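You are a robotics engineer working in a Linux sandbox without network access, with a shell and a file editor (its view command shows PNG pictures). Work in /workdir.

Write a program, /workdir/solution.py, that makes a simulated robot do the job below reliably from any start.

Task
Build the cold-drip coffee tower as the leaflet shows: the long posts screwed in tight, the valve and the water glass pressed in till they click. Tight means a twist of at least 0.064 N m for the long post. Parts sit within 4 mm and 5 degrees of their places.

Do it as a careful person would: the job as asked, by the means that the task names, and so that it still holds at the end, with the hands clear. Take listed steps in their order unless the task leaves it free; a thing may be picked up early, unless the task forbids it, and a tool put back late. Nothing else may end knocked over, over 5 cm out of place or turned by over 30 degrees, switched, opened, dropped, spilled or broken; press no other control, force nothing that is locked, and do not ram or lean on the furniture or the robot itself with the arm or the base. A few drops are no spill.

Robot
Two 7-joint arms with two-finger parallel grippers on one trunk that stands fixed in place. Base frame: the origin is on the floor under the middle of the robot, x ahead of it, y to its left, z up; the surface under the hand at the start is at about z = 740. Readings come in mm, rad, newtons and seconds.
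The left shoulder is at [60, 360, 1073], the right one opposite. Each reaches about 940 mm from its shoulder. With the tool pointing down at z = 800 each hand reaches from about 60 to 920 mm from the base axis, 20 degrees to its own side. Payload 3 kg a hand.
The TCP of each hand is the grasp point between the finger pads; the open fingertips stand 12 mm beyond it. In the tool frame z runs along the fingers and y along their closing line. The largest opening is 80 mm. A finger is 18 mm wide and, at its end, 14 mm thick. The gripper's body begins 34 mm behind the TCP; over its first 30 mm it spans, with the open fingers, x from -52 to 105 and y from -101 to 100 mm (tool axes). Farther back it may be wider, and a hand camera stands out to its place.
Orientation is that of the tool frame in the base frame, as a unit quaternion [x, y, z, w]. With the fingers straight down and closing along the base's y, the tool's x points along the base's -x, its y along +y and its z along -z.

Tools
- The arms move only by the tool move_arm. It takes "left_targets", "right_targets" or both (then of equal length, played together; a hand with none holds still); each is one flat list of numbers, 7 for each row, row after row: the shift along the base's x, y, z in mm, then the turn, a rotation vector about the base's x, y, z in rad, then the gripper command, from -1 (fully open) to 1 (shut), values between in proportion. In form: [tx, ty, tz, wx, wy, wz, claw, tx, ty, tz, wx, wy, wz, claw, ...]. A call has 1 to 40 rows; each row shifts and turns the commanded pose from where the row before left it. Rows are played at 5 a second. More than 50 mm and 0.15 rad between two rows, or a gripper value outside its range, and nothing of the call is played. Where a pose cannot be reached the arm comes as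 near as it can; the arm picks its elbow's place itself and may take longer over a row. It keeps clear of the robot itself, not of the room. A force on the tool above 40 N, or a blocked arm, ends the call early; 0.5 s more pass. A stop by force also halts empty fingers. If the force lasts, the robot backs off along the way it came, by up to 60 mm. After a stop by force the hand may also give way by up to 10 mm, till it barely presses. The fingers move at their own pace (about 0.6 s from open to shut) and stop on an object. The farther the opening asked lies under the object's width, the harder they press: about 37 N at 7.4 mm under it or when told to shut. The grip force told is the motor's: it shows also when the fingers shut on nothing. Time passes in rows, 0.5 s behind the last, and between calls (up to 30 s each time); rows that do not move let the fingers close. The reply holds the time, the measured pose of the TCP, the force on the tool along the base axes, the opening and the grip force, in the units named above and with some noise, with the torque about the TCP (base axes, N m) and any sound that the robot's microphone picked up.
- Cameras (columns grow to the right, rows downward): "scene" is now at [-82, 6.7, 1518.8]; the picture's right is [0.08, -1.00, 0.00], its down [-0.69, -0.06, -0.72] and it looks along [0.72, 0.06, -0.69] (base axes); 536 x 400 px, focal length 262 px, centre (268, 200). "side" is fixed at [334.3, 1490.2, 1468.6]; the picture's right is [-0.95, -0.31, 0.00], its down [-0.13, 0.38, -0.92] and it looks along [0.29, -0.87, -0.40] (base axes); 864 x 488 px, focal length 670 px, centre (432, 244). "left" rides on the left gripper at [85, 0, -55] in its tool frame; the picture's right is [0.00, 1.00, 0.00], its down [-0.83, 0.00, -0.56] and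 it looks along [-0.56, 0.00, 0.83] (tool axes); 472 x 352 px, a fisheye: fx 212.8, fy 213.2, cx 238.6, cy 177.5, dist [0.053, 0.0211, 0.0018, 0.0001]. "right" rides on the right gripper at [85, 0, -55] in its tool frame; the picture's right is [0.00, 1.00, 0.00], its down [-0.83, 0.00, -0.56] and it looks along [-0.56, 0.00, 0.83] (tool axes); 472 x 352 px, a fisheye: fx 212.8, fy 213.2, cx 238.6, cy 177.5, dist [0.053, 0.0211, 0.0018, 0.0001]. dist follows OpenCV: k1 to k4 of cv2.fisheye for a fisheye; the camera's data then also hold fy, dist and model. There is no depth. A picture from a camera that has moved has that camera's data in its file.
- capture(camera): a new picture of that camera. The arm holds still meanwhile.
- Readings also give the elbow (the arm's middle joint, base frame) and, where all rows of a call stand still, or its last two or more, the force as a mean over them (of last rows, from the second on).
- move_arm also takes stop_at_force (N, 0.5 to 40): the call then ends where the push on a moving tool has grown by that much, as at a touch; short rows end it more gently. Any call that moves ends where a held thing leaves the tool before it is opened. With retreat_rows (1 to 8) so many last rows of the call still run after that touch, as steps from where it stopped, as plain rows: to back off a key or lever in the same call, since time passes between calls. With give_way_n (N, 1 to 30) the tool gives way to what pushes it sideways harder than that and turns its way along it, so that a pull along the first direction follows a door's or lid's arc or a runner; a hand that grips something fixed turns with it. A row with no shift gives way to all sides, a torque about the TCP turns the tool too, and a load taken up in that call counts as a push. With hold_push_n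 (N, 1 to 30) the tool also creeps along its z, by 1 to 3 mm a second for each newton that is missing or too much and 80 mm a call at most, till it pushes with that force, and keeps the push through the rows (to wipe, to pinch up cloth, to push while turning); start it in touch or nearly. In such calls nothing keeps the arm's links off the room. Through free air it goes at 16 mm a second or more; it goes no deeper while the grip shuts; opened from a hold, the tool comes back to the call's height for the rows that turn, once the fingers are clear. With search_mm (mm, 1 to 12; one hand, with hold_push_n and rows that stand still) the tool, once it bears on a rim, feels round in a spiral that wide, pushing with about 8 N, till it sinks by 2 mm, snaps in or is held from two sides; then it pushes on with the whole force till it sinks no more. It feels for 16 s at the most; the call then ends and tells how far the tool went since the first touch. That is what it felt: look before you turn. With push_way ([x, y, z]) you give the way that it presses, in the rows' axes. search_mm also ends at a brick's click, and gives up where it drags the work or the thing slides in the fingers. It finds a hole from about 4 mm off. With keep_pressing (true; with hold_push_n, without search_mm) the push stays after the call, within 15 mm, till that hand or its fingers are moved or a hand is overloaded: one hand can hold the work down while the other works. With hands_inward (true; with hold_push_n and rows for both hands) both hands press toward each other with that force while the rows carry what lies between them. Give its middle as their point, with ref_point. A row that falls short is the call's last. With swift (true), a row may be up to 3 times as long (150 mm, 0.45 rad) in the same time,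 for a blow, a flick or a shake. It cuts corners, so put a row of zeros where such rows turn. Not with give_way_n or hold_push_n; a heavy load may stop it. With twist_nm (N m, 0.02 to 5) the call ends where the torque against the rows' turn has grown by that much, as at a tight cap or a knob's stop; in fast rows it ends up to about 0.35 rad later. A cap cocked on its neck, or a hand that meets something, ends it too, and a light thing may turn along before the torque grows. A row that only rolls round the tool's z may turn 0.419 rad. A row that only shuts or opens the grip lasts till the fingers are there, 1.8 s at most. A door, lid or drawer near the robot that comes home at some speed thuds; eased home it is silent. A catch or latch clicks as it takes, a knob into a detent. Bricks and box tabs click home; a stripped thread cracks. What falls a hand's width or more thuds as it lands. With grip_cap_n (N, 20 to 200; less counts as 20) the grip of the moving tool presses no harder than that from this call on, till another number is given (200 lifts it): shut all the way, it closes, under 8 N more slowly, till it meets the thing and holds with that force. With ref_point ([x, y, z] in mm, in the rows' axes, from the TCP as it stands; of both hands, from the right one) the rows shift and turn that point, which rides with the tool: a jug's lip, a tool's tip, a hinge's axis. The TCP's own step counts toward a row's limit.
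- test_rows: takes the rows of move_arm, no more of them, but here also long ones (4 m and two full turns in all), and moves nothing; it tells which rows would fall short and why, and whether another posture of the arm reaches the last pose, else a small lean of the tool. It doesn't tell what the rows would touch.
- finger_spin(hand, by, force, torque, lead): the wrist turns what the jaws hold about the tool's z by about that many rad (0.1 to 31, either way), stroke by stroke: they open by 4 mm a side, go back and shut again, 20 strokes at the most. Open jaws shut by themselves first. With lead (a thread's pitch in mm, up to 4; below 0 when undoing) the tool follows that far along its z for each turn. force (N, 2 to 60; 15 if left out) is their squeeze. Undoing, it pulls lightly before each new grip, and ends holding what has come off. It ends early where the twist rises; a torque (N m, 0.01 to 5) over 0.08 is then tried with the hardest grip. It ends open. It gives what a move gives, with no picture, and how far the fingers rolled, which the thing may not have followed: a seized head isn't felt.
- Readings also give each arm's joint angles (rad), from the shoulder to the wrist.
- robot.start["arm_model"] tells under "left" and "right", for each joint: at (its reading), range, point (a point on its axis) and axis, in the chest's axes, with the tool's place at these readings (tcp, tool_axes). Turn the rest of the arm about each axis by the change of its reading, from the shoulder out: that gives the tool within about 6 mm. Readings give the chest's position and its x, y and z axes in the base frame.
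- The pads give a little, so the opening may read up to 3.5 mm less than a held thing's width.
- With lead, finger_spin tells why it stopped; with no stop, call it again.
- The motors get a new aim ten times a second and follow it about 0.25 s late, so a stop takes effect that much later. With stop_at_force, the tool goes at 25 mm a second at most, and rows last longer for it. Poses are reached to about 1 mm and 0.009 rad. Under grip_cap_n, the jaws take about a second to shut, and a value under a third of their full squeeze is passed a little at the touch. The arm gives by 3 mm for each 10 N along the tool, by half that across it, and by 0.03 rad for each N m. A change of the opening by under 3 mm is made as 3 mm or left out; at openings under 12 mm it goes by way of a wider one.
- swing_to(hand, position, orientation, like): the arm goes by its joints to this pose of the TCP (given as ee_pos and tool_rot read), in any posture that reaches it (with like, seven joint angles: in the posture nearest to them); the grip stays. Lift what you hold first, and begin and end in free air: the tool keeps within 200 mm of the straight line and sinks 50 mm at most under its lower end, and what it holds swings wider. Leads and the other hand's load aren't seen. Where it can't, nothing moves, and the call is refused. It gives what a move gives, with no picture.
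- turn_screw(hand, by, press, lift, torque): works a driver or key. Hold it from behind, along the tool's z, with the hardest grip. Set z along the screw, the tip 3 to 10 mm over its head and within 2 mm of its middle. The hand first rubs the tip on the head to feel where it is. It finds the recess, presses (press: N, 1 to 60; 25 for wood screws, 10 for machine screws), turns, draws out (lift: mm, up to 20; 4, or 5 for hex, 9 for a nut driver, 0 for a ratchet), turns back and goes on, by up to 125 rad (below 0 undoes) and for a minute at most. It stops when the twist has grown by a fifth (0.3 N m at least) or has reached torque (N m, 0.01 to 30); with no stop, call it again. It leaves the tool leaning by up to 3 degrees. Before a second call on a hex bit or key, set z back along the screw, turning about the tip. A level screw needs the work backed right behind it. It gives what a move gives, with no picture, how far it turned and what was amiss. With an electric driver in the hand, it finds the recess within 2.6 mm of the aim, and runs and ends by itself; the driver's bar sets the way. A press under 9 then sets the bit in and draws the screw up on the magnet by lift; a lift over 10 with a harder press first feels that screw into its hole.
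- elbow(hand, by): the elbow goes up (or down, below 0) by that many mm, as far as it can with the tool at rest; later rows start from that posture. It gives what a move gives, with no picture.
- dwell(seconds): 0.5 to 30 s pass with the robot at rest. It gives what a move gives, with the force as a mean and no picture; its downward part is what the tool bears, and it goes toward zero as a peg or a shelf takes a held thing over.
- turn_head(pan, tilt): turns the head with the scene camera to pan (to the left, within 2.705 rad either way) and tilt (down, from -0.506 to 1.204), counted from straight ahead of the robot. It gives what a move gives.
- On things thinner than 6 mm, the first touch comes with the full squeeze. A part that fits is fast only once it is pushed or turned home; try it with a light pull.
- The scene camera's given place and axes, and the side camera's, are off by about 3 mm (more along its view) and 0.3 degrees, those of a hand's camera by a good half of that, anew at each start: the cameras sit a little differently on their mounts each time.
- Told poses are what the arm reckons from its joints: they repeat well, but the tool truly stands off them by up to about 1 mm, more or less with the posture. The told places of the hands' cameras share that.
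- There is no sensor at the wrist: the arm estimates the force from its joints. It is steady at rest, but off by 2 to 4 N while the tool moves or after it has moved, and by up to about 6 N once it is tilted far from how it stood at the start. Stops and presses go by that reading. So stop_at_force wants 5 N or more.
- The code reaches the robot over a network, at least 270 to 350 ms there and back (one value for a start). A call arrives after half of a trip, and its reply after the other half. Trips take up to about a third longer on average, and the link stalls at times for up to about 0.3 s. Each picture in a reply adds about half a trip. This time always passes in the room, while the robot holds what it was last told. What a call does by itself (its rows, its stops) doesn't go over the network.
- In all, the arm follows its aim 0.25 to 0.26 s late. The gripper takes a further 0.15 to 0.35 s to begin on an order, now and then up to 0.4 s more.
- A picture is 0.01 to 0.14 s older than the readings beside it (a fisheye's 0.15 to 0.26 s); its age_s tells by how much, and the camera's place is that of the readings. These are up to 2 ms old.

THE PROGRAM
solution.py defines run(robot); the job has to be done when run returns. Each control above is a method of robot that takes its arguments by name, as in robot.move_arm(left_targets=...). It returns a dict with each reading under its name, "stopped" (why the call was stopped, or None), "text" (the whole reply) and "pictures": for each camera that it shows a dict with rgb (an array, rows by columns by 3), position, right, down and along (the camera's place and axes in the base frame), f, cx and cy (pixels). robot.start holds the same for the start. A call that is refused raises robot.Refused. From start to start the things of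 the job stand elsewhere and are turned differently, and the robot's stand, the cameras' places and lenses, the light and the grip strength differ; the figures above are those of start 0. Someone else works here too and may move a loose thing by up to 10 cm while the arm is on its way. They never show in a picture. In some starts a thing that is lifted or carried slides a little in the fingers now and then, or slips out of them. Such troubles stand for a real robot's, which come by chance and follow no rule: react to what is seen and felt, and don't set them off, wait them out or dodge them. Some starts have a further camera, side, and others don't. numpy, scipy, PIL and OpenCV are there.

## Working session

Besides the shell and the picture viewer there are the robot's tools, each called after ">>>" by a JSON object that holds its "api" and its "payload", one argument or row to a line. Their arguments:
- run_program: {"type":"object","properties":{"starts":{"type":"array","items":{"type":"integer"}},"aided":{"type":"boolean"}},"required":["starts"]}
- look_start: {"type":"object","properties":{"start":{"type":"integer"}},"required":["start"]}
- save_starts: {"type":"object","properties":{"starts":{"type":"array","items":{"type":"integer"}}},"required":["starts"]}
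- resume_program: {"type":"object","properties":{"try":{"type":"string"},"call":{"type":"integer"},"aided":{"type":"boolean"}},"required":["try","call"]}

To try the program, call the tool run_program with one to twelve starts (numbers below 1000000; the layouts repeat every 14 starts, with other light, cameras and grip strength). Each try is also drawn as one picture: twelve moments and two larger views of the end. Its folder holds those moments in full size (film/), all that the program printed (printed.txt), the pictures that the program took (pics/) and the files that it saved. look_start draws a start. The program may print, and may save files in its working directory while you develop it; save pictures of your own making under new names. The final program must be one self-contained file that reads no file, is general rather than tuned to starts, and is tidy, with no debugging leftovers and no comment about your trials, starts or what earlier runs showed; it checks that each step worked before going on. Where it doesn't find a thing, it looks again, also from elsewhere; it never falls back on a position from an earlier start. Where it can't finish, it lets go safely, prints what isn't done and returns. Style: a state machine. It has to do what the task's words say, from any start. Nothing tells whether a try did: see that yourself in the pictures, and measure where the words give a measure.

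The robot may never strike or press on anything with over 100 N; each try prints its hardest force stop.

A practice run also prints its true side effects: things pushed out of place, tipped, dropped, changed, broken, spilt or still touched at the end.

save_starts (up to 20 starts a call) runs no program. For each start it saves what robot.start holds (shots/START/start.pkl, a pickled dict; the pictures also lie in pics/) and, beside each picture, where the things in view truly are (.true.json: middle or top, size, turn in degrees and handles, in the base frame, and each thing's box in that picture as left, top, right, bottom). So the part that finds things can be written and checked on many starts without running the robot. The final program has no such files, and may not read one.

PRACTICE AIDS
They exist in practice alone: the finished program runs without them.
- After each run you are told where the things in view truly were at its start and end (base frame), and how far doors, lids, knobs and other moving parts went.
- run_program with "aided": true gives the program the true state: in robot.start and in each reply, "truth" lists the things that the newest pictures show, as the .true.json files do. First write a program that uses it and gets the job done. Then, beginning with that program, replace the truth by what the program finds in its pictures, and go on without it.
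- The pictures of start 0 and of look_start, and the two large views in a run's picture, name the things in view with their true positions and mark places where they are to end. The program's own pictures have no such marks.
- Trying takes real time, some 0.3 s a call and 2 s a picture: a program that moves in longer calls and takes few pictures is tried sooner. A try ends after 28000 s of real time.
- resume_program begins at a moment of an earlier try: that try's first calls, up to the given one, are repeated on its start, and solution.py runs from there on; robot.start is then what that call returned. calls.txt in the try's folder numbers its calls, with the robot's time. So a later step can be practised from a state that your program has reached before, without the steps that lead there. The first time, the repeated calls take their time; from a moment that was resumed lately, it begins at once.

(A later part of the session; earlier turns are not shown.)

```bash
cd /workdir; cat src/s4_world.py src/s5_arm.py
```

```text
# ------------------------------------------------------------------------------------------------- world

PARTS = {'base': BASE, 'flask': FLASK, **dict.fromkeys(LONG_POSTS, LONG_POST), 'cup shelf': CUP_SHELF,
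         'grounds cup': CUP, 'drip screen': SCREEN, **dict.fromkeys(SHORT_POSTS, SHORT_POST), 'top shelf': TOP_SHELF,
         'valve': VALVE, 'water glass': WATER_GLASS, 'lid': LID}
DISCS = ['base', 'cup shelf', 'top shelf']
LOOSE_PARTS = ['flask', 'grounds cup', 'drip screen', 'valve', 'water glass', 'lid']
GLASSWARE = ['flask', 'grounds cup', 'water glass']
TELLTALES = {BASE: [WALNUT], CUP_SHELF: [WALNUT], TOP_SHELF: [WALNUT], LID: [WALNUT], FLASK: [GLASS],
             CUP: [GLASS, GROUNDS], WATER_GLASS: [GLASS], SCREEN: [STEEL], VALVE: [BLACK], LONG_POST: [BRASS],
             SHORT_POST: [BRASS]}


def level(T, height):
    return frame((T[0, 3], T[1, 3], height), axes(Z, T[:3, 0]))


def clash(a, b):
    """Whether two things claim much the same room."""
    if norm(a.middle - b.middle) > a.model.radius + b.model.radius:
        return False
    a, b = sorted((a, b), key=lambda thing: thing.model.radius)
    gaps = b.distance(place(a.T, a.model.surface(6)))
    least = a.model.radius * (0.9 if a.name in GLASSWARE and b.name in GLASSWARE else 0.55)
    crowded = a.model.radius > 0.6 * b.model.radius and norm(a.middle - b.middle) < least
    return crowded or np.mean(gaps < -2) > 0.1 or gaps.min() < -8


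def borne(thing, things):
    """Whether a thing is about as low as the table top or touches one of these, and so is not in mid-air."""
    balls = part_balls(thing.model, thing.T)
    return balls[:, 2].min() < TABLE_Z + 30 or clearance(balls, things) < 6


class World:
    """Where things are, where those in doubt were last thought to be, and which parts sit in the tower."""

    def __init__(self):
        self.things, self.doubted, self.table, self.built = {}, {}, None, []

    def __getitem__(self, name):
        return self.things[name]

    def put(self, thing):
        self.things[thing.name] = thing
        self.doubted.pop(thing.name, None)

    def doubt(self, name):
        if name in self.things:
            self.doubted[name] = self.things.pop(name)

    def others(self, *names):
        return [thing for name, thing in self.things.items() if name not in names]

    def seat(self, name):
        return Thing(name, PARTS[name], self['base'].T @ STEPS[name].seat)

    def later(self, name):
        """The other things as they will be when this part's turn has come."""
        before = list(STEPS)[:list(STEPS).index(name)]
        return self.others(name, *before) + [self.seat(part) for part in before]

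    def set_base(self, T):
        self.put(self['base'].at(level(T, TABLE_Z)))
        for name in self.built:
            self.put(self.seat(name))

    def refit_tower(self, views):
        """Fits the tower anew, as one body. Gives the base's pose just as these views show it. Where a shelf in
        the hand hides the tower, its turn is left as it is."""
        others, start, rng, best = self.others('base', *self.built), self['base'], np.random.default_rng(0), (None, -1)
        turns = not any(thing.name in DISCS for view in views for thing in view.held)
        for scatter in (0, 1, 1, 1, 2, 2, 2):
            shake = twist(rng.normal(size=6) * [5, 5, 0, 0, 0, 0.08 * turns] * scatter, start.middle)
            base, *parts = (self[name].at(shake @ self[name].T) for name in ['base'] + self.built)
            reaches = (18, 13, 9, 6, 4, 3, 2, 2) if scatter else (9, 6, 4, 3, 2, 2)
            base, found = fit(base, views, others, (4, 4, 1.5, 0.005, 0.005, 0.04 if turns else 0.001), reaches, parts)
            best = max(best, (base, found - 0.04 * bool(scatter)), key=itemgetter(1))
            if best[1] > 0.48:
                break
        base, found = best
        note('tower', found, scatter, base.T[:3, 3] - start.T[:3, 3], np.degrees(rotvec(base.T[:3, :3] @ start.T[:3, :3].T)), against_truth(base))  # DEBUG
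        if found < 0.3:
            return start.T
        self.set_base(base.T)
        return base.T

    def true_seat(self, name, views):
        """A part's seat just as these views show it: by the tower, and then by the parts that take it."""
        base, step = self.refit_tower(views), STEPS[name]
        tower = {part: self[part].at(base @ inv(self['base'].T) @ self[part].T) for part in ['base'] + self.built}
        drawn, seen = [], []
        for support in step.supports:
            others = [tower.get(thing.name, thing) for thing in self.others(support)]
            thing, _ = fit(tower[support], views, others, (0.6, 0.6, 0.01, 1e-4, 1e-4, 0.008), (3, 2, 2))
            marks = circle_of_three(0) if support in DISCS else [np.zeros(3)]
            drawn.append(place(tower[support].T, marks))
            seen.append(place(thing.T, marks))
        drawn, seen = np.concatenate(drawn), np.concatenate(seen)
        spokes = drawn - drawn.mean(0)
        yaw = np.cross(spokes, seen - drawn)[:, 2].sum() / ((spokes ** 2).sum() + 1)
        note('supports', (seen - drawn).mean(0), np.degrees(yaw)) if norm((seen - drawn).mean(0)) > 0.3 else None  # DEBUG
        return twist(np.r_[(seen - drawn).mean(0), yaw * Z], drawn.mean(0)) @ base @ step.seat

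    def sits(self, name, views):
        """Whether the views show a part in its seat, rather than above it or beside it."""
        seat, others = Thing(name, PARTS[name], self.true_seat(name, views)), self.others(name)
        near, covers = best_views(seat.middle, views, others, 6)
        options = [(seat, 0)]
        for height in np.arange(0, STEPS[name].depth + 3, 4) if near else ():
            thing, found = fit(seat.at(frame(height * Z) @ seat.T), near, others, (1, 1, 1, 0.02, 0.02, 0.02), (4, 3, 2, 2))
            options.append((thing, quality(thing, found, near, covers) + 0.1 * (height == 0)))
        thing, sureness = max(options, key=itemgetter(1))
        note('sits', np.array([s for _, s in options[1:]]), thing.middle - seat.middle, np.degrees(angle_between(thing.axis, Z)))  # DEBUG
        self.put(seat)
        return sureness > SURE and norm(thing.middle - seat.middle) < 3.5 and angle_between(thing.axis, Z) < 0.08

    def follow(self, name, views, margin):
        """Finds a loose part anew at its known place, or near there if that suits the views better by a margin.
        Gives how sure that is."""
        (thing, sureness), others = self.refit(self[name], views, (1.5, 1.5, 1.5, 0.03, 0.03, 0.03)), self.others(name)
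        near, covers = best_views(thing.middle, views, others, 6)
        note('follow', sureness, thing.middle - self[name].middle, np.degrees(angle_between(thing.axis, self[name].axis)))  # DEBUG
        if near and sureness < CERTAIN - margin:
            rival, better = max(polish(thing, sureness, near, covers, others, 20),
                                best_pose(thing, *guesses(thing.model, thing.middle), views, others), key=itemgetter(1))
            note('  rival', better, rival.middle - thing.middle, np.degrees(angle_between(thing.axis, rival.axis)))  # DEBUG
            if better > sureness + margin:
                thing, sureness = rival, better
        note('  followed', against_truth(thing)) if against_truth(thing) else None  # DEBUG
        if sureness > SURE:
            self.put(thing)
            if thing.axis[2] > 0.999:
                self.put(thing.at(frame(thing.middle, axes(Z, thing.T[:3, 0])) @ frame(-thing.model.middle)))
                self.put(self.refit(self[name], views, (1, 1, 1, 1e-4, 1e-4, 0.03))[0])
        return sureness

    def find(self, names, views, heights=None, least=SURE):
        """Searches the table for parts that may be taken for each other, perhaps standing at known heights.
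        Gives the names of those not found."""
        for name in names:
            self.things.pop(name, None)
        points = grid(span(480, 1050, 8), span(-650, 750, 8), TABLE_Z + np.array([8, 20, 32, 46, 60]))
        for shelf in set(DISCS) & set(self.built):
            points = np.r_[points, self[shelf].middle + grid(span(-72, 72, 8), span(-72, 72, 8), span(10, 100, 15))]
        known, size, spots = self.others(), PARTS[names[0]].radius, {}
        for material in {material for name in names for material in TELLTALES[PARTS[name]]}:
            spots[material] = peaks(points, share_of(material, points, views, known, 61 if size > 75 else 5), 10, 1.3 * size)
        options = {name: [(None, 0)] for name in names}
        for name in self.doubted.keys() & names:
            thing, sureness = self.refit(self.doubted[name], views)
            options[name] += [(thing, sureness + 0.04)] * int(sureness > least - 0.08)
        for batch, enough in ((slice(0), CERTAIN + 0.05), (slice(len(names) + 1), SURE + 0.12), (slice(len(names) + 1, None), 0)):
            for name, height in zip(names, heights or [None] * len(names)):
                for spot in (spot for material in TELLTALES[PARTS[name]] for spot in spots[material][batch]):
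                    starts = guesses(PARTS[name], spot, height)
                    thing, sureness = best_pose(Thing(name, PARTS[name]), *starts, views, known, height is not None)
                    if sureness > least and borne(thing, known) and not any(clash(thing, other) for other in known):
                        options[name].append((thing, sureness))
            for choice in sorted(product(*options.values()), key=lambda choice: -sum(sureness for _, sureness in choice)):
                things = [thing for thing, _ in choice if thing]
                if not any(clash(a, b) for a, b in combinations(things, 2)):
                    break
            if min(sureness for _, sureness in choice) > enough:
                break
        for thing in things:
            self.put(thing)
        self.debug = getattr(self, 'debug', []) + [[[(round(float(q), 2), t.name, t.middle.round().astype(int).tolist()) for t, q in sorted(o[1:], key=lambda c: -c[1])[:3]]] for o in options.values()]  # DEBUG
        return [name for name in names if name not in self.things]

    def refit(self, thing, views, spread=LOOSE):
        """Fits a thing anew. Gives it at its new pose, and how sure that is."""
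        others = self.others(thing.name)
        near, covers = best_views(thing.middle, views, others, 6)
        if not near:
            return thing, 0
        thing, found = fit(thing, near, others, spread)
        return thing, quality(thing, found, near, covers) if thing.name in PARTS else found

    def find_fixtures(self, views):
        """Places the boards under their shelves, calibrates the cameras by them, and finds table and leaflet."""
        for name, model, shelf in (('post board', POST_BOARD, 'cup shelf'), ('glass board', GLASS_BOARD, 'top shelf')):
            seat = frame(SHELF_SEATS[PARTS[shelf]])
            near, covers = best_views(self[shelf].middle, views, self.others(), 6)
            starts = frame(self[shelf].T[:3, 3], turn(Z, np.radians([0, 90, 180, 270]))) @ inv(seat)
            pose, _ = max((slide(model, T, (12, 12, 0.25), near, self.others()) for T in starts), key=itemgetter(1))
            self.put(self.refit(Thing(name, model, pose), views, FLAT)[0])
            for kind, seats in POST_SEATS.items() if model is POST_BOARD else ():
                for post_name, at in zip([n for n in PARTS if PARTS[n] is kind], seats):
                    self.put(Thing(post_name, kind, self[name].T @ frame(at)))
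        flat = DISCS + ['post board', 'glass board']
        for eye in {view.eye for view in views}:
            calibrate([view for view in views if view.eye is eye], [self[name] for name in flat], self.others())
        for name in flat:
            self.put(self.refit(self[name], views, FLAT)[0])
        x, y, _ = self['base'].middle
        table, _ = slide(TABLE, frame((x - 170, y, TABLE_Z)), (60, 80, 0.03), views, self.others())
        starts = frame(table[:3, 3] + grid([430], [-300, 0, 300], [0]), table[:3, :3] @ LEAFLET_LEAN)
        leaflet, _ = max((slide(LEAFLET, T, (60, 90, 0.12), views, self.others()) for T in starts), key=itemgetter(1))
        self.table = Thing('table', TABLE, table)
        self.put(Thing('leaflet', LEAFLET, leaflet))

    def understand(self, views):
        """Finds everything in views of the whole table. Gives the names of the parts that are missing."""
        self.things = {}
        if self.find(DISCS, views, [SHELF_SEATS.get(PARTS[name], 0 * Z)[2] for name in DISCS]):
            return [name for name in PARTS if name not in self.things]
        self.find_fixtures(views)
        self.doubted['grounds cup'], astray = Thing('grounds cup', CUP, self['glass board'].T @ frame(CUP_SEAT)), []
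        for name in LONG_POSTS + SHORT_POSTS:
            thing, sureness = self.refit(self[name], views, (3, 3, 0.5, 0.03, 0.03, 0.01))
            self.put(thing)
            if sureness < SURE:
                astray.append(name)
        groups = [GLASSWARE, ['valve'], ['drip screen'], ['lid']] + [[name] for name in astray]
        return [name for group in groups for name in self.find(group, views)]


# --------------------------------------------------------------------------------------------------- arms

# Balls round the forearm, which bulges inward: the share of the way from wrist to elbow, how far aside, the radius.
FOREARM = np.array([(0, -15, 62), (0, 40, 62), (0, 80, 57), (0.12, 80, 60), (0.25, 75, 58), (0.38, 65, 58), (0.5, 40, 65),
                    *[(share, 0, 70) for share in (0.2, 0.4, 0.6, 0.8, 1)]])


def two_turns(a, b, u, v, sign):
    """The angles about a and b that take u to v; nan where there are none."""
    c, n = a @ b, np.cross(a, b)
    x, y = (c * (u @ b) - v @ a) / (c * c - 1), (c * (v @ a) - u @ b) / (c * c - 1)
    rest = ((u * u).sum(-1) - x * x - y * y - 2 * x * y * c) / (n @ n)
    between = x[:, None] * a + y[:, None] * b + (sign * np.sqrt(np.where(rest < 0, np.nan, rest)))[:, None] * n
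    return angle_about(a, between, v), angle_about(b, u, between)


class Arm:
    """Kinematics of one arm: a ball shoulder, an elbow, a two-axis wrist and the tool's roll."""

    def __init__(self, model, chest):
        self.at, (self.low, self.high) = np.array(model['at']), np.array(model['range']).T
        self.point, self.axis = place(chest, model['point']), unit(model['axis']) @ chest[:3, :3].T
        self.tool = chest @ frame(model['tcp'], spin(rotvec(np.array(model['tool_axes']).T)))
        self.shoulder, self.elbow, self.wrist = self.point[[0, 3, 4]]
        self.sense, self.outward = np.sign(self.axis[6] @ self.tool[:3, 2]), np.sign(self.shoulder[1])
        self.bulge = self.outward * np.sign(np.cross(self.wrist - self.tool[:3, 3], self.tool[:3, 2]) @ self.axis[5])
        self.rolls = span(self.low[6] + 0.1, self.high[6] - 0.1, 0.15)

    def forward(self, q):
        """The tool's pose, the elbow and the wrist for joint angles (..., 7)."""
        change, R, shift, points = np.asarray(q) - self.at, np.eye(3), np.zeros(3), []
        for i in range(7):
            points.append(mul(R, self.point[i]) + shift)
            R = R @ turn(self.axis[i], change[..., i])
            shift = points[-1] - mul(R, self.point[i])
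        return frame(shift, R) @ self.tool, points[3], points[4]

    def inverse(self, T):
        """All postures for the tool poses (n, 4, 4): the index of the pose and the joint angles of each."""
        axis, T = self.axis, T @ inv(self.tool)
        R6 = T[:, None, :3, :3] @ turn(axis[6], self.at[6] - self.rolls)
        reach = self.shoulder - place(T, self.point[6:]) - mul(R6, self.wrist - self.point[6])
        fore, upper = self.wrist - self.elbow, self.shoulder - self.elbow
        cos = (fore @ fore + upper @ upper - (reach ** 2).sum(-1)) / (2 * norm(fore) * norm(upper))
        pose, roll = (np.repeat(index, 2) for index in np.nonzero(np.abs(cos) < 1))
        R6, bend, sign = R6[pose, roll], angle_about(axis[3], fore, upper), np.resize([1, -1], len(pose))
        d4 = bend - np.sign(bend) * np.arccos(cos[pose, roll])
        R4 = turn(axis[3], d4)
        d5, d6 = two_turns(axis[4], axis[5], mul(R6.swapaxes(1, 2), reach[pose, roll]), upper @ R4 - fore, sign)
        keep = np.repeat(np.flatnonzero(np.isfinite(d5)), 2)
        R3 = (R6 @ (R4 @ turn(axis[4], d5) @ turn(axis[5], d6)).swapaxes(1, 2))[keep]
        d1, d2 = two_turns(axis[0], axis[1], np.tile(axis[2], (len(keep), 1)), R3 @ axis[2], np.resize([1, -1], len(keep)))
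        d3 = angle_about(axis[2], axis[1], mul((turn(axis[0], d1) @ turn(axis[1], d2)).swapaxes(1, 2), R3 @ axis[1]))
        q = np.c_[d1, d2, d3, d4[keep], d5[keep], d6[keep], self.rolls[roll[keep]] - self.at[6]] + self.at
        middle = (self.low + self.high) / 2
        q = (q - middle + np.pi) % (2 * np.pi) - np.pi + middle
        within = ((q > self.low + 0.08) & (q < self.high - 0.08)).all(1)
        return pose[keep][within], q[within]

    def strain(self, q):
        """How awkward postures are: near the joints' ends, stretched out, or with the elbow swung aside."""
        room = np.minimum(q - self.low, self.high - q)
        return (6 * (np.maximum(0.5 - room, 0) ** 2).sum(-1) + 8 * np.maximum(1.0 - q[..., 3], 0) ** 2
                + q ** 2 @ [0.1, 0, 0.3, 0, 0.1, 0, 0] + np.maximum(np.abs(q[..., 1]) - 1.2, 0) * 3)

    def postures(self, T, like=None):
        """The easiest posture for each tool pose and its cost, which is infinite for poses out of reach."""
        pose, q = self.inverse(T)
        cost = self.strain(q) + (0 if like is None else np.abs(q - like).sum(1))
        order = np.argsort(-cost)
        best, costs = np.tile(self.at, (len(T), 1)), np.full(len(T), np.inf)
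        best[pose[order]], costs[pose[order]] = q[order], cost[order]
        return best, costs

    def balls(self, q):
        """Balls round the wrist and the forearm, for joint angles (n, 7)."""
        T, elbow, wrist = self.forward(q)
        hinge = self.bulge * unit(np.cross(T[:, :3, 2], wrist - T[:, :3, 3]))
        share, aside, radius = FOREARM.T[..., None]
        centres = wrist[:, None] + share * (elbow - wrist)[:, None] + aside * hinge[:, None]
        return np.concatenate([centres, np.broadcast_to(radius, centres.shape[:2] + (1,))], -1)


def packed(block, radius, margin):
    """Balls (centre, radius) that fill a block, and points along the two long edges of its far face."""
    low, high = block.low, block.high
    inner = grid(*[span(a + radius, max(b - radius, a + radius), 1.3 * radius) for a, b in zip(low, high)])
    edge = grid([low[0], high[0]], span(low[1], high[1], max(1.3 * radius, 15)), [high[2]])
    return np.r_[np.c_[inner, np.full(len(inner), radius + margin)], np.c_[edge, np.full(len(edge), margin)]]


@cache
def hand_balls(gap):
    """Balls round the hand, in the tool's frame. Those of the bulky parts include a margin."""
    sizes = [(21, 4), (16, 4)] + [(4.5, 0)] * 2 + [(4.5, 0.5)] * 2 + [(9, 1)] * 2
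    camera = [(95, 0, -65, 28), (72, 0, -80, 20), (45, 0, -88, 20)]
    flange = [(0, 0, z, 54) for z in (-150, -190, -225)]
    flange += [(60 * math.cos(a), 60 * math.sin(a), -135, 32) for a in np.arange(8) * np.pi / 4]
    return np.concatenate([packed(block, *size) for block, size in zip(hand_blocks(gap), sizes)] + [camera, flange])


def part_balls(model, T=np.eye(4)):
    points = place(T, model.surface(max(model.radius / 6, 7)))
    return np.c_[points, np.zeros(len(points))]


def carried(T, balls):
    """Balls (n, 4) given in the frames T (..., 4, 4), as (..., n, 4)."""
    centres = place(T, balls[:, :3])
    return np.concatenate([centres, np.broadcast_to(balls[:, 3:], centres.shape[:-1] + (1,))], -1)


def clearance(balls, things, most=30):
    """The least distance of each set of balls (..., n, 4) from the table and these things, up to `most`."""
    flat = balls.reshape(-1, 4)
    lowest = flat[:, 2] - flat[:, 3]
    gaps = np.minimum(lowest - TABLE_Z, most)
    low = np.arange(len(flat))
    for thing in sorted(things, key=lambda thing: -thing.top):
        low = near = low[lowest[low] < thing.top + most]
        for k in (1, 0):
            near = near[np.abs(flat[near, k] - thing.middle[k]) < thing.model.radius + flat[near, 3] + most]
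        if len(near):
            gaps[near] = np.minimum(gaps[near], thing.distance(flat[near, :3]) - flat[near, 3])
    return gaps.reshape(balls.shape[:-1]).min(-1)


def joint_line(a, b, step):
    return a + span(0, 1, step / max(np.abs(b - a) @ [1, 1, 0.6, 0.6, 0.4, 0.4, 0.2], 1e-6))[:, None] * (b - a)


def find_way(arm, start, goal, balls, things, toll):
    """Postures that lead from one posture to another clear of the things, or None. It is the cheapest way by
    stations round the two ends, where `toll` gives an extra cost for the tool's places."""
    def room(q):
        return np.minimum(clearance(carried(arm.forward(q)[0], balls), things), clearance(arm.balls(q), things))

    def stations(q):
        T = arm.forward(q)[0]
        near = grid([-30, 0, 30], [-30, 0, 30], [20, 50, 90])
        far = grid([-70, 0, 120, 240], [-150, 0, 150], [-240, -160, -80, 0, 40, 90, 160, 260])
        shifts = np.r_[near, far] @ axes(Z, arm.shoulder - T[:3, 3]).T
        found, cost = arm.postures(frame(T[:3, 3] + shifts, T[:3, :3]), q)
        found = np.r_[[q], found[cost < np.inf]]
        return np.r_[[q], found[1:][room(found)[1:] > 25]]

    @cache
    def free(a, b, least):
        """Whether the way between two stations keeps a distance; at a cramped end it has to gain it steadily."""
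        q = joint_line(nodes[a], nodes[b], 0.02)
        gain = 0.02 * np.arange(len(q)) * 2.5 * least
        needed = np.minimum(least, np.minimum(rooms[a] + gain, rooms[b] + gain[::-1]) - 2)
        return all((room(q[first::4]) > needed[first::4]).all() for first in range(min(4, len(q))))

    @cache
    def rough_room(a):
        """The room at a few points of the legs from one station to all others."""
        return np.min([room(nodes[a] + share * (nodes - nodes[a])) for share in (0.15, 0.38, 0.62, 0.85)], 0)

    nodes = np.r_[stations(start), stations(goal)[::-1]]
    rooms, places, turns = room(nodes), arm.forward(nodes)[0][:, :3, 3], np.abs(nodes[:, None] - nodes)
    legs = places - places[:, None]
    tolls = np.mean([toll(places[:, None] + share * legs) for share in (0.1, 0.3, 0.5, 0.7, 0.9)], 0)
    for least in (22, 12):
        cost = (np.maximum(norm(legs, axis=-1), 300 * turns.max(-1)) + 30 * turns.sum(-1) + 25) * (1 + tolls)
        for _ in range(500):
            total, before = dijkstra(cost, indices=0, return_predecessors=True)
            if total[-1] == np.inf:
                break
            way = [len(nodes) - 1]
            while way[0]:
                way.insert(0, before[way[0]])
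            blocked = [(a, b) for a, b in pairwise(way) if not free(a, b, least)]
            if not blocked:
                return nodes[way]
            for a, b in blocked:
                cost[a, b] = np.inf
                for end in (a, b):
                    tight = rough_room(end) < np.minimum(least, np.minimum(rooms, rooms[end]) - 2)
                    cost[end, tight] = cost[tight, end] = np.inf
    return None
```

```bash
cd /workdir; cat src/s6_plan.py src/s7_hand.py
```

```text
# ----------------------------------------------------------------------------------------------- planning

DOWN = np.diag([-1.0, 1, -1])
# Where a part may be held: a stretch of its axis, its width there, and how far off the axis the grip's middle is.
BANDS = {CUP_SHELF: [(0, 11, 51.3, 50.1)], TOP_SHELF: [(11, 24, 38, 0)],
         FLASK: [(59, 72, 39.6, 0), (4, 44, 58, 0)], CUP: [(50, 66, 50, 0), (21, 46, 50, 0)],
         SCREEN: [(19, 34, 13, 0)], VALVE: [(40, 56, 29.6, 0), (16, 40, 16.6, 0)], WATER_GLASS: [(33, 79, 58, 0), (0, 11, 11.2, 0)],
         LID: [(14, 29, 16, 0), (6, 12, 58.8, 0)], LONG_POST: [(40, 122, 14.4, 0)], SHORT_POST: [(20, 74, 14.4, 0)]}
# The parts that roll when they lie on their side: the height of the middle of their round wall, and its radius.
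ROLLERS = {WATER_GLASS: (56, 29), FLASK: (24, 29)}
# The slants (degrees) at which a part may be let go on a flat top, and those at which it then comes to rest.
RESTS = {CUP: {80: 80}, VALVE: {75: 75}, WATER_GLASS: {90: 90}, LONG_POST: {90: 90}, SHORT_POST: {90: 90},
         FLASK: {0: 0, 15: 0, 90: 90}, SCREEN: {0: 0, 20: 0, 42: 0, 114: 114}, LID: {0: 0, 20: 0, 42: 0, 140: 140}}
# The fingers' play round a part, the height at which a post is turned, and the slant at which a part is seen end on.
PLAY, SCREW_GRIP, END_ON = 8, 116, 0.95


class Grips(NamedTuple):
    """Ways to hold a part: tool poses in its frame, the widths held and their costs."""
    T: np.ndarray
    width: np.ndarray
    cost: np.ndarray

    def only(self, chosen):
        return Grips(*(field[chosen] for field in self))


class Hold(NamedTuple):
    """A hand at a part: the tool's pose, the part's pose and the width held."""
    cost: float
    hand: object = None
    tool: np.ndarray = None
    part: np.ndarray = None
    width: float = 0.0


@cache
def grips_of(model):
    found = []
    for low, high, width, aside in BANDS[model]:
        around = span(0, 2 * np.pi / 3, 0.27)[:-1] if len(model.pieces) > 1 else [0]
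        slants = np.radians([0] if aside else np.arange(-180, 180, 15))
        heights = span(low + 2, high + 3, max(3, (high - low) / 8))
        height, slant, shallow, side, spin_z = grid(heights, slants, [0, 4, 7], sorted({-aside, aside}), around).T
        T = frame(np.c_[shallow * np.sign(slant), side, height], turn(Y, slant) @ DOWN) @ frame(-PAD[:, 1].mean() * Z)
        axis = place(inv(T), grid([-1.5, 1.5], [0], np.arange(low + 0.25, high, 0.5)))[..., ::2]
        touch = ((axis > PAD[0]) & (axis < PAD[1])).all(-1).reshape(len(T), 2, -1).sum(-1).min(-1) / 2
        good = (touch > min(7.5, high - low - 2.5)) & ((shallow == 0) | (np.abs(np.sin(slant)) > 0.4))
        for gap, back, least in [(width + 1, 0, -0.6)] + [(width + PLAY, back, 1.5) for back in range(0, 61, 10)]:
            balls = carried(backed(T[good], back), hand_balls(round(gap, 1)))
            good[good] = (model.distance(balls[..., :3]) - balls[..., 3]).min(1) > least
        lever = np.abs((height - model.middle[2]) * np.sin(slant))
        cost = np.maximum(15 - touch, 0) / 6 + shallow / 10 + lever / 100
        cost += 3 * np.clip(1.6 - np.abs(np.sin(slant - END_ON)) / 0.38, 0, 1)
        if model is LONG_POST:
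            cost += 2.0 * ((slant != 0) | (np.abs(height - PAD[:, 1].mean() - SCREW_GRIP + 7) > 6))
        found.append(Grips(frame(R=turn(Z, spin_z)) @ T, np.full(len(T), width), cost).only(good))
    return Grips(*map(np.concatenate, zip(*found)))


def raised(T, height):
    return frame(height * Z) @ T


def backed(T, distance):
    return T @ frame(-distance * Z)


def alike(T, model, near):
    """Of the poses in which the model looks as it does at T, the one that is turned most like `near`."""
    R = T[:3, :3].T @ near[:3, :3]
    angle = math.atan2(R[1, 0] - R[0, 1], R[0, 0] + R[1, 1])
    if len(model.pieces) > 1:
        angle = round(angle / (2 * np.pi / 3)) * 2 * np.pi / 3
    return T @ frame(R=turn(Z, angle))


def rise(thing, things):
    """How far a thing has to go straight up to be well clear of these."""
    heights = span(10, 100, 3)
    clear = clearance(carried(raised(thing.T, heights[:, None]), part_balls(thing.model)), things) > 10
    return heights[clear.argmax()] if clear.any() else heights[-1]


def rate_holds(hands, thing, grips, things, turns=24, toil=0.0):
    """For each hand and grip: the cost of that hold on the thing where it is, and the best of the poses
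    that leave the thing looking the same, of which a round one has `turns`. `toil` is the cost of each radian
    that the joints have to go. A hold gets dearer each time that it is tried."""
    turns = 3 if len(thing.model.pieces) > 1 else turns
    parts = thing.T @ frame(R=turn(Z, np.arange(turns) * 2 * np.pi / turns))
    T = parts[:, None] @ grips.T
    slant = angle_between(T[..., :3, 2], -Z)
    cost = np.where(slant < (1.85 if thing.top > TABLE_Z + 150 else 1.25), 1.1 * slant ** 2, np.inf)
    things = [other for other in things if norm(other.middle - thing.middle) < other.model.radius + 400]
    stages = [(PLAY, 0, 0, 3), (0, 0, 0, 0), (PLAY, 20, 0, 1), (PLAY, 50, 0, 1), (PLAY, 80, 0, 1), (PLAY, 0, 30, 1)]
    for width, (play, back, up, weight) in product(np.unique(grips.width), stages):
        live = (cost < np.inf) & (grips.width == width)
        room = clearance(carried(raised(backed(T[live], back), up), hand_balls(round(width + play, 1))), things, 7)
        cost[live] += np.where(room > 0.7, weight * (1 - room / 7) ** 2, np.inf)
    live, costs = cost < np.inf, np.tile(cost, (len(hands), 1, 1))
    for hand, own in zip(hands, costs):
        q, strain = hand.arm.postures(T[live])
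        near = strain < np.inf
        for pose in (backed(T[live][near], 70), raised(T[live][near], 40)):
            strain[near] += 0.3 * hand.arm.postures(pose)[1]
        near = strain < np.inf
        room = clearance(hand.arm.balls(q[near]), things)
        strain[near] += np.where(room > 3, 4 * (1 - room / 30) ** 2, np.inf)
        again = sum(np.exp(-(((T[live] - tried) * [2, 2, 2, 1 / 30]) ** 2).sum((1, 2))) for tried in hand.tried)
        own[live] += strain + toil * np.abs(q - hand.q).max(1) + 2.5 * again
    return costs.min(1), parts[costs.argmin(1)]


def best_hold(hands, grips, cost, parts):
    """The cheapest of the holds that `rate_holds` has rated."""
    if not cost.size or cost.min() == np.inf:
        return Hold(np.inf)
    hand, grip = np.unravel_index(cost.argmin(), cost.shape)
    return Hold(cost.min(), hands[hand], parts[hand, grip] @ grips.T[grip], parts[hand, grip], grips.width[grip])


def resting_places(world, thing, things, hands, shun=None, rests=None):
    """Ways to lay the thing down on free spots of the table and the boards, not near the point `shun`:
    pairs of the thing as it is let go and as it comes to rest. `rests` stands in for the thing's own slants."""
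    model, rim = thing.model, span(0, 2 * np.pi, 0.4)
    rests = rests or RESTS.get(model, {0: 0})
    air = np.r_[[(0, 0, 90, 45)], [(r * math.cos(a), r * math.sin(a), 75, 10) for r in (40, 80) for a in rim]]
    spots = []
    for floor, edge in ((world.table, 45), (world['post board'], 5), (world['glass board'], 5)):
        top, margin = floor.model.pieces[0][0], edge + min(model.radius, 45)
        points = place(floor.T, grid(*[span(a + margin, b - margin, 15) for a, b in zip(top.low[:2], top.high[:2])], top.high[2:]))
        reach = np.min([norm((points - hand.arm.shoulder)[:, :2], axis=1) for hand in hands], 0)
        score = clearance(carried(frame(points), air), things, 40) / 10 - np.maximum(reach - 640, 0) / 50
        score -= norm(points - thing.middle, axis=1) / 200
        good = (reach < 800) & (shun is None or norm(points - shun, axis=1) > 170)
        spots.append(np.c_[points, score][good])
    spots = np.concatenate(spots)

    def laid(R):
        return frame(Z * foot(model, R[None, :, 2]) - R @ model.middle, R)

    ways = [[laid(R @ slant) for slant in turn(Y, np.radians(slants))] for slants in rests.items()
            for R in turn(Z, np.arange(8 if slants[0] else 1) * np.pi / 4)]
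    free = np.zeros((len(ways), len(spots)), bool)
    for fits, (_, resting) in zip(free, ways):
        balls = part_balls(model, resting)
        balls = np.unique(np.round(balls / 8) * 8 * [1, 1, 0, 0] + [0, 0, 12.5, 0], axis=0)
        fits[:] = clearance(carried(frame(spots[:, :3]), balls), things, 13) > 12
    score = np.where(free.any(0), spots[:, 3] + 2 * free.mean(0) + 100, 0)
    chosen = peaks(np.c_[spots[:, :3], np.arange(len(spots))], score, 4, 90) if len(spots) else []
    return [tuple(thing.at(frame(spot[:3]) @ T) for T in way) for spot in chosen
            for way, fits in zip(ways, free[:, int(spot[3])]) if fits]


def plan(world, hands, thing, seat, now, later=None, shun=None):
    """How to pick the thing up and where to put it: in its seat, or down at one of two stops on the way there.
    `now` are the things round about. If `later` gives those at the time of its turn, it is only moved aside."""
    grips, rated = grips_of(thing.model), {}

    def costs(lying, things):
        key = tuple(np.r_[lying.middle, lying.axis].round(2)), id(things)
        if key not in rated:
            rated[key] = rate_holds(hands, lying, grips, things)[0]
        return rated[key]

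    start, parts = rate_holds(hands, thing, grips, now, 120 if thing.axis[2] < 0.99 else 48)
    onward = costs(seat, later or now) + grips.cost
    best, target = best_hold(hands, grips, start + onward + (np.inf if later else 0), parts), seat
    for bearable in (7, 20):
        if best.cost > bearable and max(start.min(), onward.min()) < np.inf:
            offers = [onward]
            for stop, resting in resting_places(world, thing, now + (later or []), hands, shun):
                again = 2 + (norm(stop.middle - thing.middle) + norm(stop.middle - seat.middle)) / 400
                again += (costs(resting, later or now) + onward).min() + 2 * angle_between(stop.axis, resting.axis)
                if again + start.min() < best.cost:
                    offers.append(costs(stop, now) + grips.cost + again)
                    hold = best_hold(hands, grips, start + offers[-1], parts)
                    if hold.cost < best.cost:
                        best, target = hold, stop
            onward = np.min(offers, 0)
    return best, target


def plan_base(world, hands):
    """The least shift of the base that brings its threaded holes within easy reach from straight above, and
    the hold with fingertips in its recess that draws it there."""
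    base, things = world['base'], world.others('base')
    shifts = grid(span(-48, 48, 6), span(-48, 48, 6), [0])
    shifts = shifts[norm(shifts, axis=1) <= 48]
    holes = place(base.T, circle_of_three(0)) + shifts[:, None]
    far = np.min([norm((holes - hand.arm.shoulder)[..., :2], axis=-1) for hand in hands], 0).max(1)
    rim = part_balls(BASE, base.T)
    rim = rim[rim[:, 2] > TABLE_Z + 8]
    room = np.min([clearance(carried(frame(share * shifts), rim), things) for share in (0.5, 1)], 0)
    cost = np.maximum(far - 780, 0) + 0.3 * norm(shifts, axis=1) + np.where(room < min(clearance(rim, things), 6) - 1, np.inf, 0)
    shift = shifts[cost.argmin()]
    grips = Grips(frame(25.2 * Z, turn(Z, np.arange(8) * np.pi / 12) @ DOWN), np.full(8, 14.0), np.zeros(8))
    start, parts = rate_holds(hands, base, grips, things)
    return shift, best_hold(hands, grips, start + rate_holds(hands, base.at(frame(shift) @ base.T), grips, things)[0], parts)


def plan_rolling(hand, thing, things):
    """A stroke of the fingertips over the top of a lying part that rolls it nearer: the tool's poses and the part
    where it then lies. None if there is no such stroke."""
    if thing.model not in ROLLERS or abs(thing.axis[2]) > 0.1:
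        return None
    (height, radius), inward = ROLLERS[thing.model], unit(np.cross(thing.axis, Z))
    inward *= np.sign(inward @ (hand.arm.shoulder - thing.middle))
    wall = place(thing.T, thing.model.surface(2))
    wall = np.c_[wall, np.zeros(len(wall))][wall[:, 2] > wall[:, 2].min() + 4]
    free = np.cumprod(clearance(carried(frame(np.outer(np.arange(25), inward)), wall), things, 2) > 0).sum()
    strokes = []
    for beyond, tilt, side in grid(span(0, 0.4, 0.08), span(0.5, 1, 0.1), [1, -1]):
        rolled = np.linspace(0, min(beyond + 0.35, free / radius), 16)[:, None]
        tips = (radius - 2.5) * (np.cos(rolled - beyond) * Z + np.sin(rolled - beyond) * inward) + radius * rolled * inward
        R = axes(-math.cos(tilt) * Z - math.sin(tilt) * inward, side * Z)
        poses = frame(thing.T[:3, 3] + height * thing.axis + tips - R @ [-side * PAD[1, 0], 0, PAD[1, 1]], R)
        room = clearance(carried(poses, hand_balls(PLAY)), things, 8).min()
        cost = hand.arm.postures(poses[:1])[1][0] - 10 * rolled.max() - room / 4
        if free > 3 and room > 1 and cost < np.inf:
            strokes.append((cost, poses, thing.at(frame(radius * rolled.max() * inward) @ thing.T)))
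    return min(strokes, key=itemgetter(0))[1:] if strokes else None


def plan_screwing(hands, post, things):
    """The best hold straight above a post."""
    grips = Grips(frame([SCREW_GRIP * Z], DOWN), np.array([14.4]), np.zeros(1))
    return best_hold(hands, grips, *rate_holds(hands, post, grips, things))


def plan_setting(hand, target, things):
    """The best hold with which the hand can set its load down as the target lies."""
    grips = Grips(inv(hand.load.T)[None], np.array([round(hand.gap) + 1.0]), np.zeros(1))
    return best_hold([hand], grips, *rate_holds([hand], target, grips, things, 120, 0.3))


# -------------------------------------------------------------------------------------------------- hands

class Trouble(Exception):
    """A step didn't go as planned."""


def between(a, b, shares):
    """Poses at these shares of the straight way from a to b."""
    shares = np.asarray(shares, float)[..., None]
    return frame(a[:3, 3] + shares * (b - a)[:3, 3], spin(shares * rotvec(b[:3, :3] @ a[:3, :3].T)) @ a[:3, :3])


def apart(a, b):
    """The distance and the angle between two poses."""
    return norm((b - a)[:3, 3]), norm(rotvec(b[:3, :3] @ a[:3, :3].T))


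def line(a, b, step):
    """Poses on the straight way from a to b, a row apart."""
    distance, angle = apart(a, b)
    return between(a, b, span(0, 1, 1 / max(distance / step, angle / min(0.14, step / 60), 1))[1:])


class Hand:
    """One arm with its gripper and camera. `T` is the tool's measured pose and `aim` the one it was last sent to.
    `load` is the held part, posed in the tool's frame. `tried` are the tool's poses that were made for in this step."""

    def __init__(self, robot, side):
        start = robot.start
        self.robot, self.side, self.claw, self.load, self.heard, self.tried = robot, side, -1.0, None, '', []
        self.arm = Arm(start['arm_model'][side], frame(start['chest position'], np.array(start['chest axes']).T))
        self.call('dwell', seconds=0.5)
        self.eye = Eye(self.picture(), self.T)

    @property
    def held(self):
        """The load, posed in the room."""
        return self.load.at(self.T @ self.load.T)

    def call(self, control, **arguments):
        try:
            reply = getattr(self.robot, control)(**arguments)
        except self.robot.Refused as refusal:
            raise Trouble(f'{control} was refused: {refusal}') from None
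        turned = Rotation.from_quat(reply[f'{self.side}_tool_rot']).as_matrix()
        self.T = self.aim = frame(reply[f'{self.side}_ee_pos'], turned)
        self.q, self.gap = np.array(reply[f'{self.side}_joint angles']), reply[f'{self.side}_finger_gap']
        self.heard += str(reply.get('heard') or '')
        return reply

    def picture(self):
        return self.robot.capture(camera=self.side)['pictures'][self.side]

    def look(self):
        view = View(self.picture(), self.eye, self.gap)
        self.T = view.tool
        return view

    def near(self, T, distance):
        return np.all(np.array(apart(self.T, T)) < [distance, distance / 100])

    def play(self, poses, rest=1, **options):
        """Leads the tool through these poses, a row each, and rests for some rows. Gives why it stopped early."""
        path = np.concatenate([[self.aim], poses] + [poses[-1:]] * rest)
        turns = rotvec(path[1:, :3, :3] @ path[:-1, :3, :3].swapaxes(1, 2))
        rows = np.c_[np.diff(path[:, :3, 3], axis=0), turns, np.full(len(turns), self.claw)].round(5)
        for first in range(0, len(rows), 40):
            targets = {f'{self.side}_targets': rows[first:first + 40].ravel().tolist()}
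            stopped = self.call('move_arm', **targets, **options)['stopped']
            if stopped:
                return stopped
        if self.near(path[-1], 2):
            self.aim = between(path[-1], self.T, 0.35)
        return None

    def move(self, T, step=45.0, **options):
        return self.play(line(self.aim, T, step), **options)

    def feel(self, T, step=5):
        """Goes slowly to a pose where nothing should be in the way."""
        if self.move(T, step, stop_at_force=10) and not self.near(T, 2.5):
            raise Trouble(f'the {self.side} hand met something')

    def lower(self, distance, force):
        """Goes slowly down. Gives whether it came to push with that force."""
        return bool(self.move(raised(self.aim, -distance), 1.5, stop_at_force=force))

    def roll(self, angle, step=0.4, pitch=0):
        """Turns the tool about its own axis, going ahead by `pitch` for each full turn. Gives how far it turned."""
        start, angles = self.q[6], span(0, angle, step)[1:]
        self.play(self.aim @ frame(np.outer(angles * pitch / (2 * np.pi), Z), turn(Z, angles)))
        return self.arm.sense * (self.q[6] - start)

    def roll_room(self):
        """How far the tool can roll back and forth without the last joint nearing its ends."""
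        return sorted(self.arm.sense * (np.array([self.arm.low[6] + 0.65, self.arm.high[6] - 0.65]) - self.q[6]))

    def set_gap(self, gap):
        """Sets the fingers' opening for the rows to come."""
        self.claw = float(np.clip(1 - 2 * gap / FULL_GAP, -1, 1))

    def grip(self, gap):
        self.set_gap(gap)
        if self.play(self.aim[None], rest=0):
            self.play(self.aim[None], rest=0)

    def balls(self):
        own = hand_balls(round(max(self.gap, FULL_GAP * (1 - self.claw) / 2)))
        return own if self.load is None else np.r_[own, part_balls(self.load.model, self.load.T)]

    def leg(self, a, b):
        """The tool's poses, a row apart, as the joints go evenly from one posture to another."""
        path = self.arm.forward(joint_line(a, b, 0.005))[0]
        rows = np.cumsum([max(np.divide(apart(*pair), (42, 0.125))) + 1e-6 for pair in pairwise(path)])
        return path[1:][np.searchsorted(rows, span(0, rows[-1], 1)[1:] - 1e-9)]

    def travel(self, T, things, toll=lambda places: 0, like=None):
        """Goes to a pose on a way that is clear of these things."""
        for attempt in range(3):
            goal, cost = self.arm.postures(T[None], like)
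            way = find_way(self.arm, self.q, goal[0], self.balls(), things, toll) if cost[0] < np.inf else None
            if way is None:
                raise Trouble(f'the {self.side} hand finds no way')
            path = np.concatenate([self.leg(a, b) for a, b in pairwise(way)])
            path[-1] = T
            stopped = self.play(path) if attempt < 2 else self.swing(T, goal[0])
            if self.load and self.gap < SHUT_GAP:
                raise Trouble('it has slipped out')
            if self.near(T, 5):
                return
            if 'force' in (stopped or ''):
                break
        raise Trouble(f'the {self.side} hand was stopped on its way: {stopped}')

    def swing(self, T, q):
        return self.call('swing_to', hand=self.side, position=T[:3, 3].tolist(), like=q.tolist(),
                         orientation=Rotation.from_matrix(T[:3, :3]).as_quat().tolist())['stopped']

    def scan(self, point, things):
        """Takes pictures all round from above a point, or from as near to there as the hand can get."""
        inward = unit((self.arm.shoulder - point) * [1, 1, 0])
        shifts = grid([0, 50, 100, 150, 200], [0, 50, 100, 150, 200, 260]) @ [Z, inward]
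        stations = frame(point * [1, 1, 0] + (TABLE_Z + 220) * Z + shifts[np.argsort(norm(shifts, axis=1))], DOWN)
        rolls = span(self.arm.low[6] + 0.5, self.arm.high[6] - 0.5, 0.4)
        for q, cost in zip(*self.arm.postures(stations)):
            q = np.c_[np.tile(q[:6], (len(rolls), 1)), rolls[::1 if self.q[6] < rolls.mean() else -1]]
            poses = self.arm.forward(q)[0]
            if cost < 1 and min(clearance(carried(poses, self.balls()), things).min(), clearance(self.arm.balls(q), things)[0]) > 22:
                self.travel(poses[0], things, like=q[0])
                views = [self.look()]
                for k in range(1, len(poses) - 3, 4):
                    self.roll(self.arm.sense * (q[k + 3, 6] - q[k - 1, 6]))
                    views.append(self.look())
                return views
        return []

    def park(self, things):
        home = frame(self.arm.shoulder + [380, 190 * self.arm.outward, -50], DOWN)
        if norm(self.T[:3, 3] - home[:3, 3]) > 20:
            self.travel(home, things)
```

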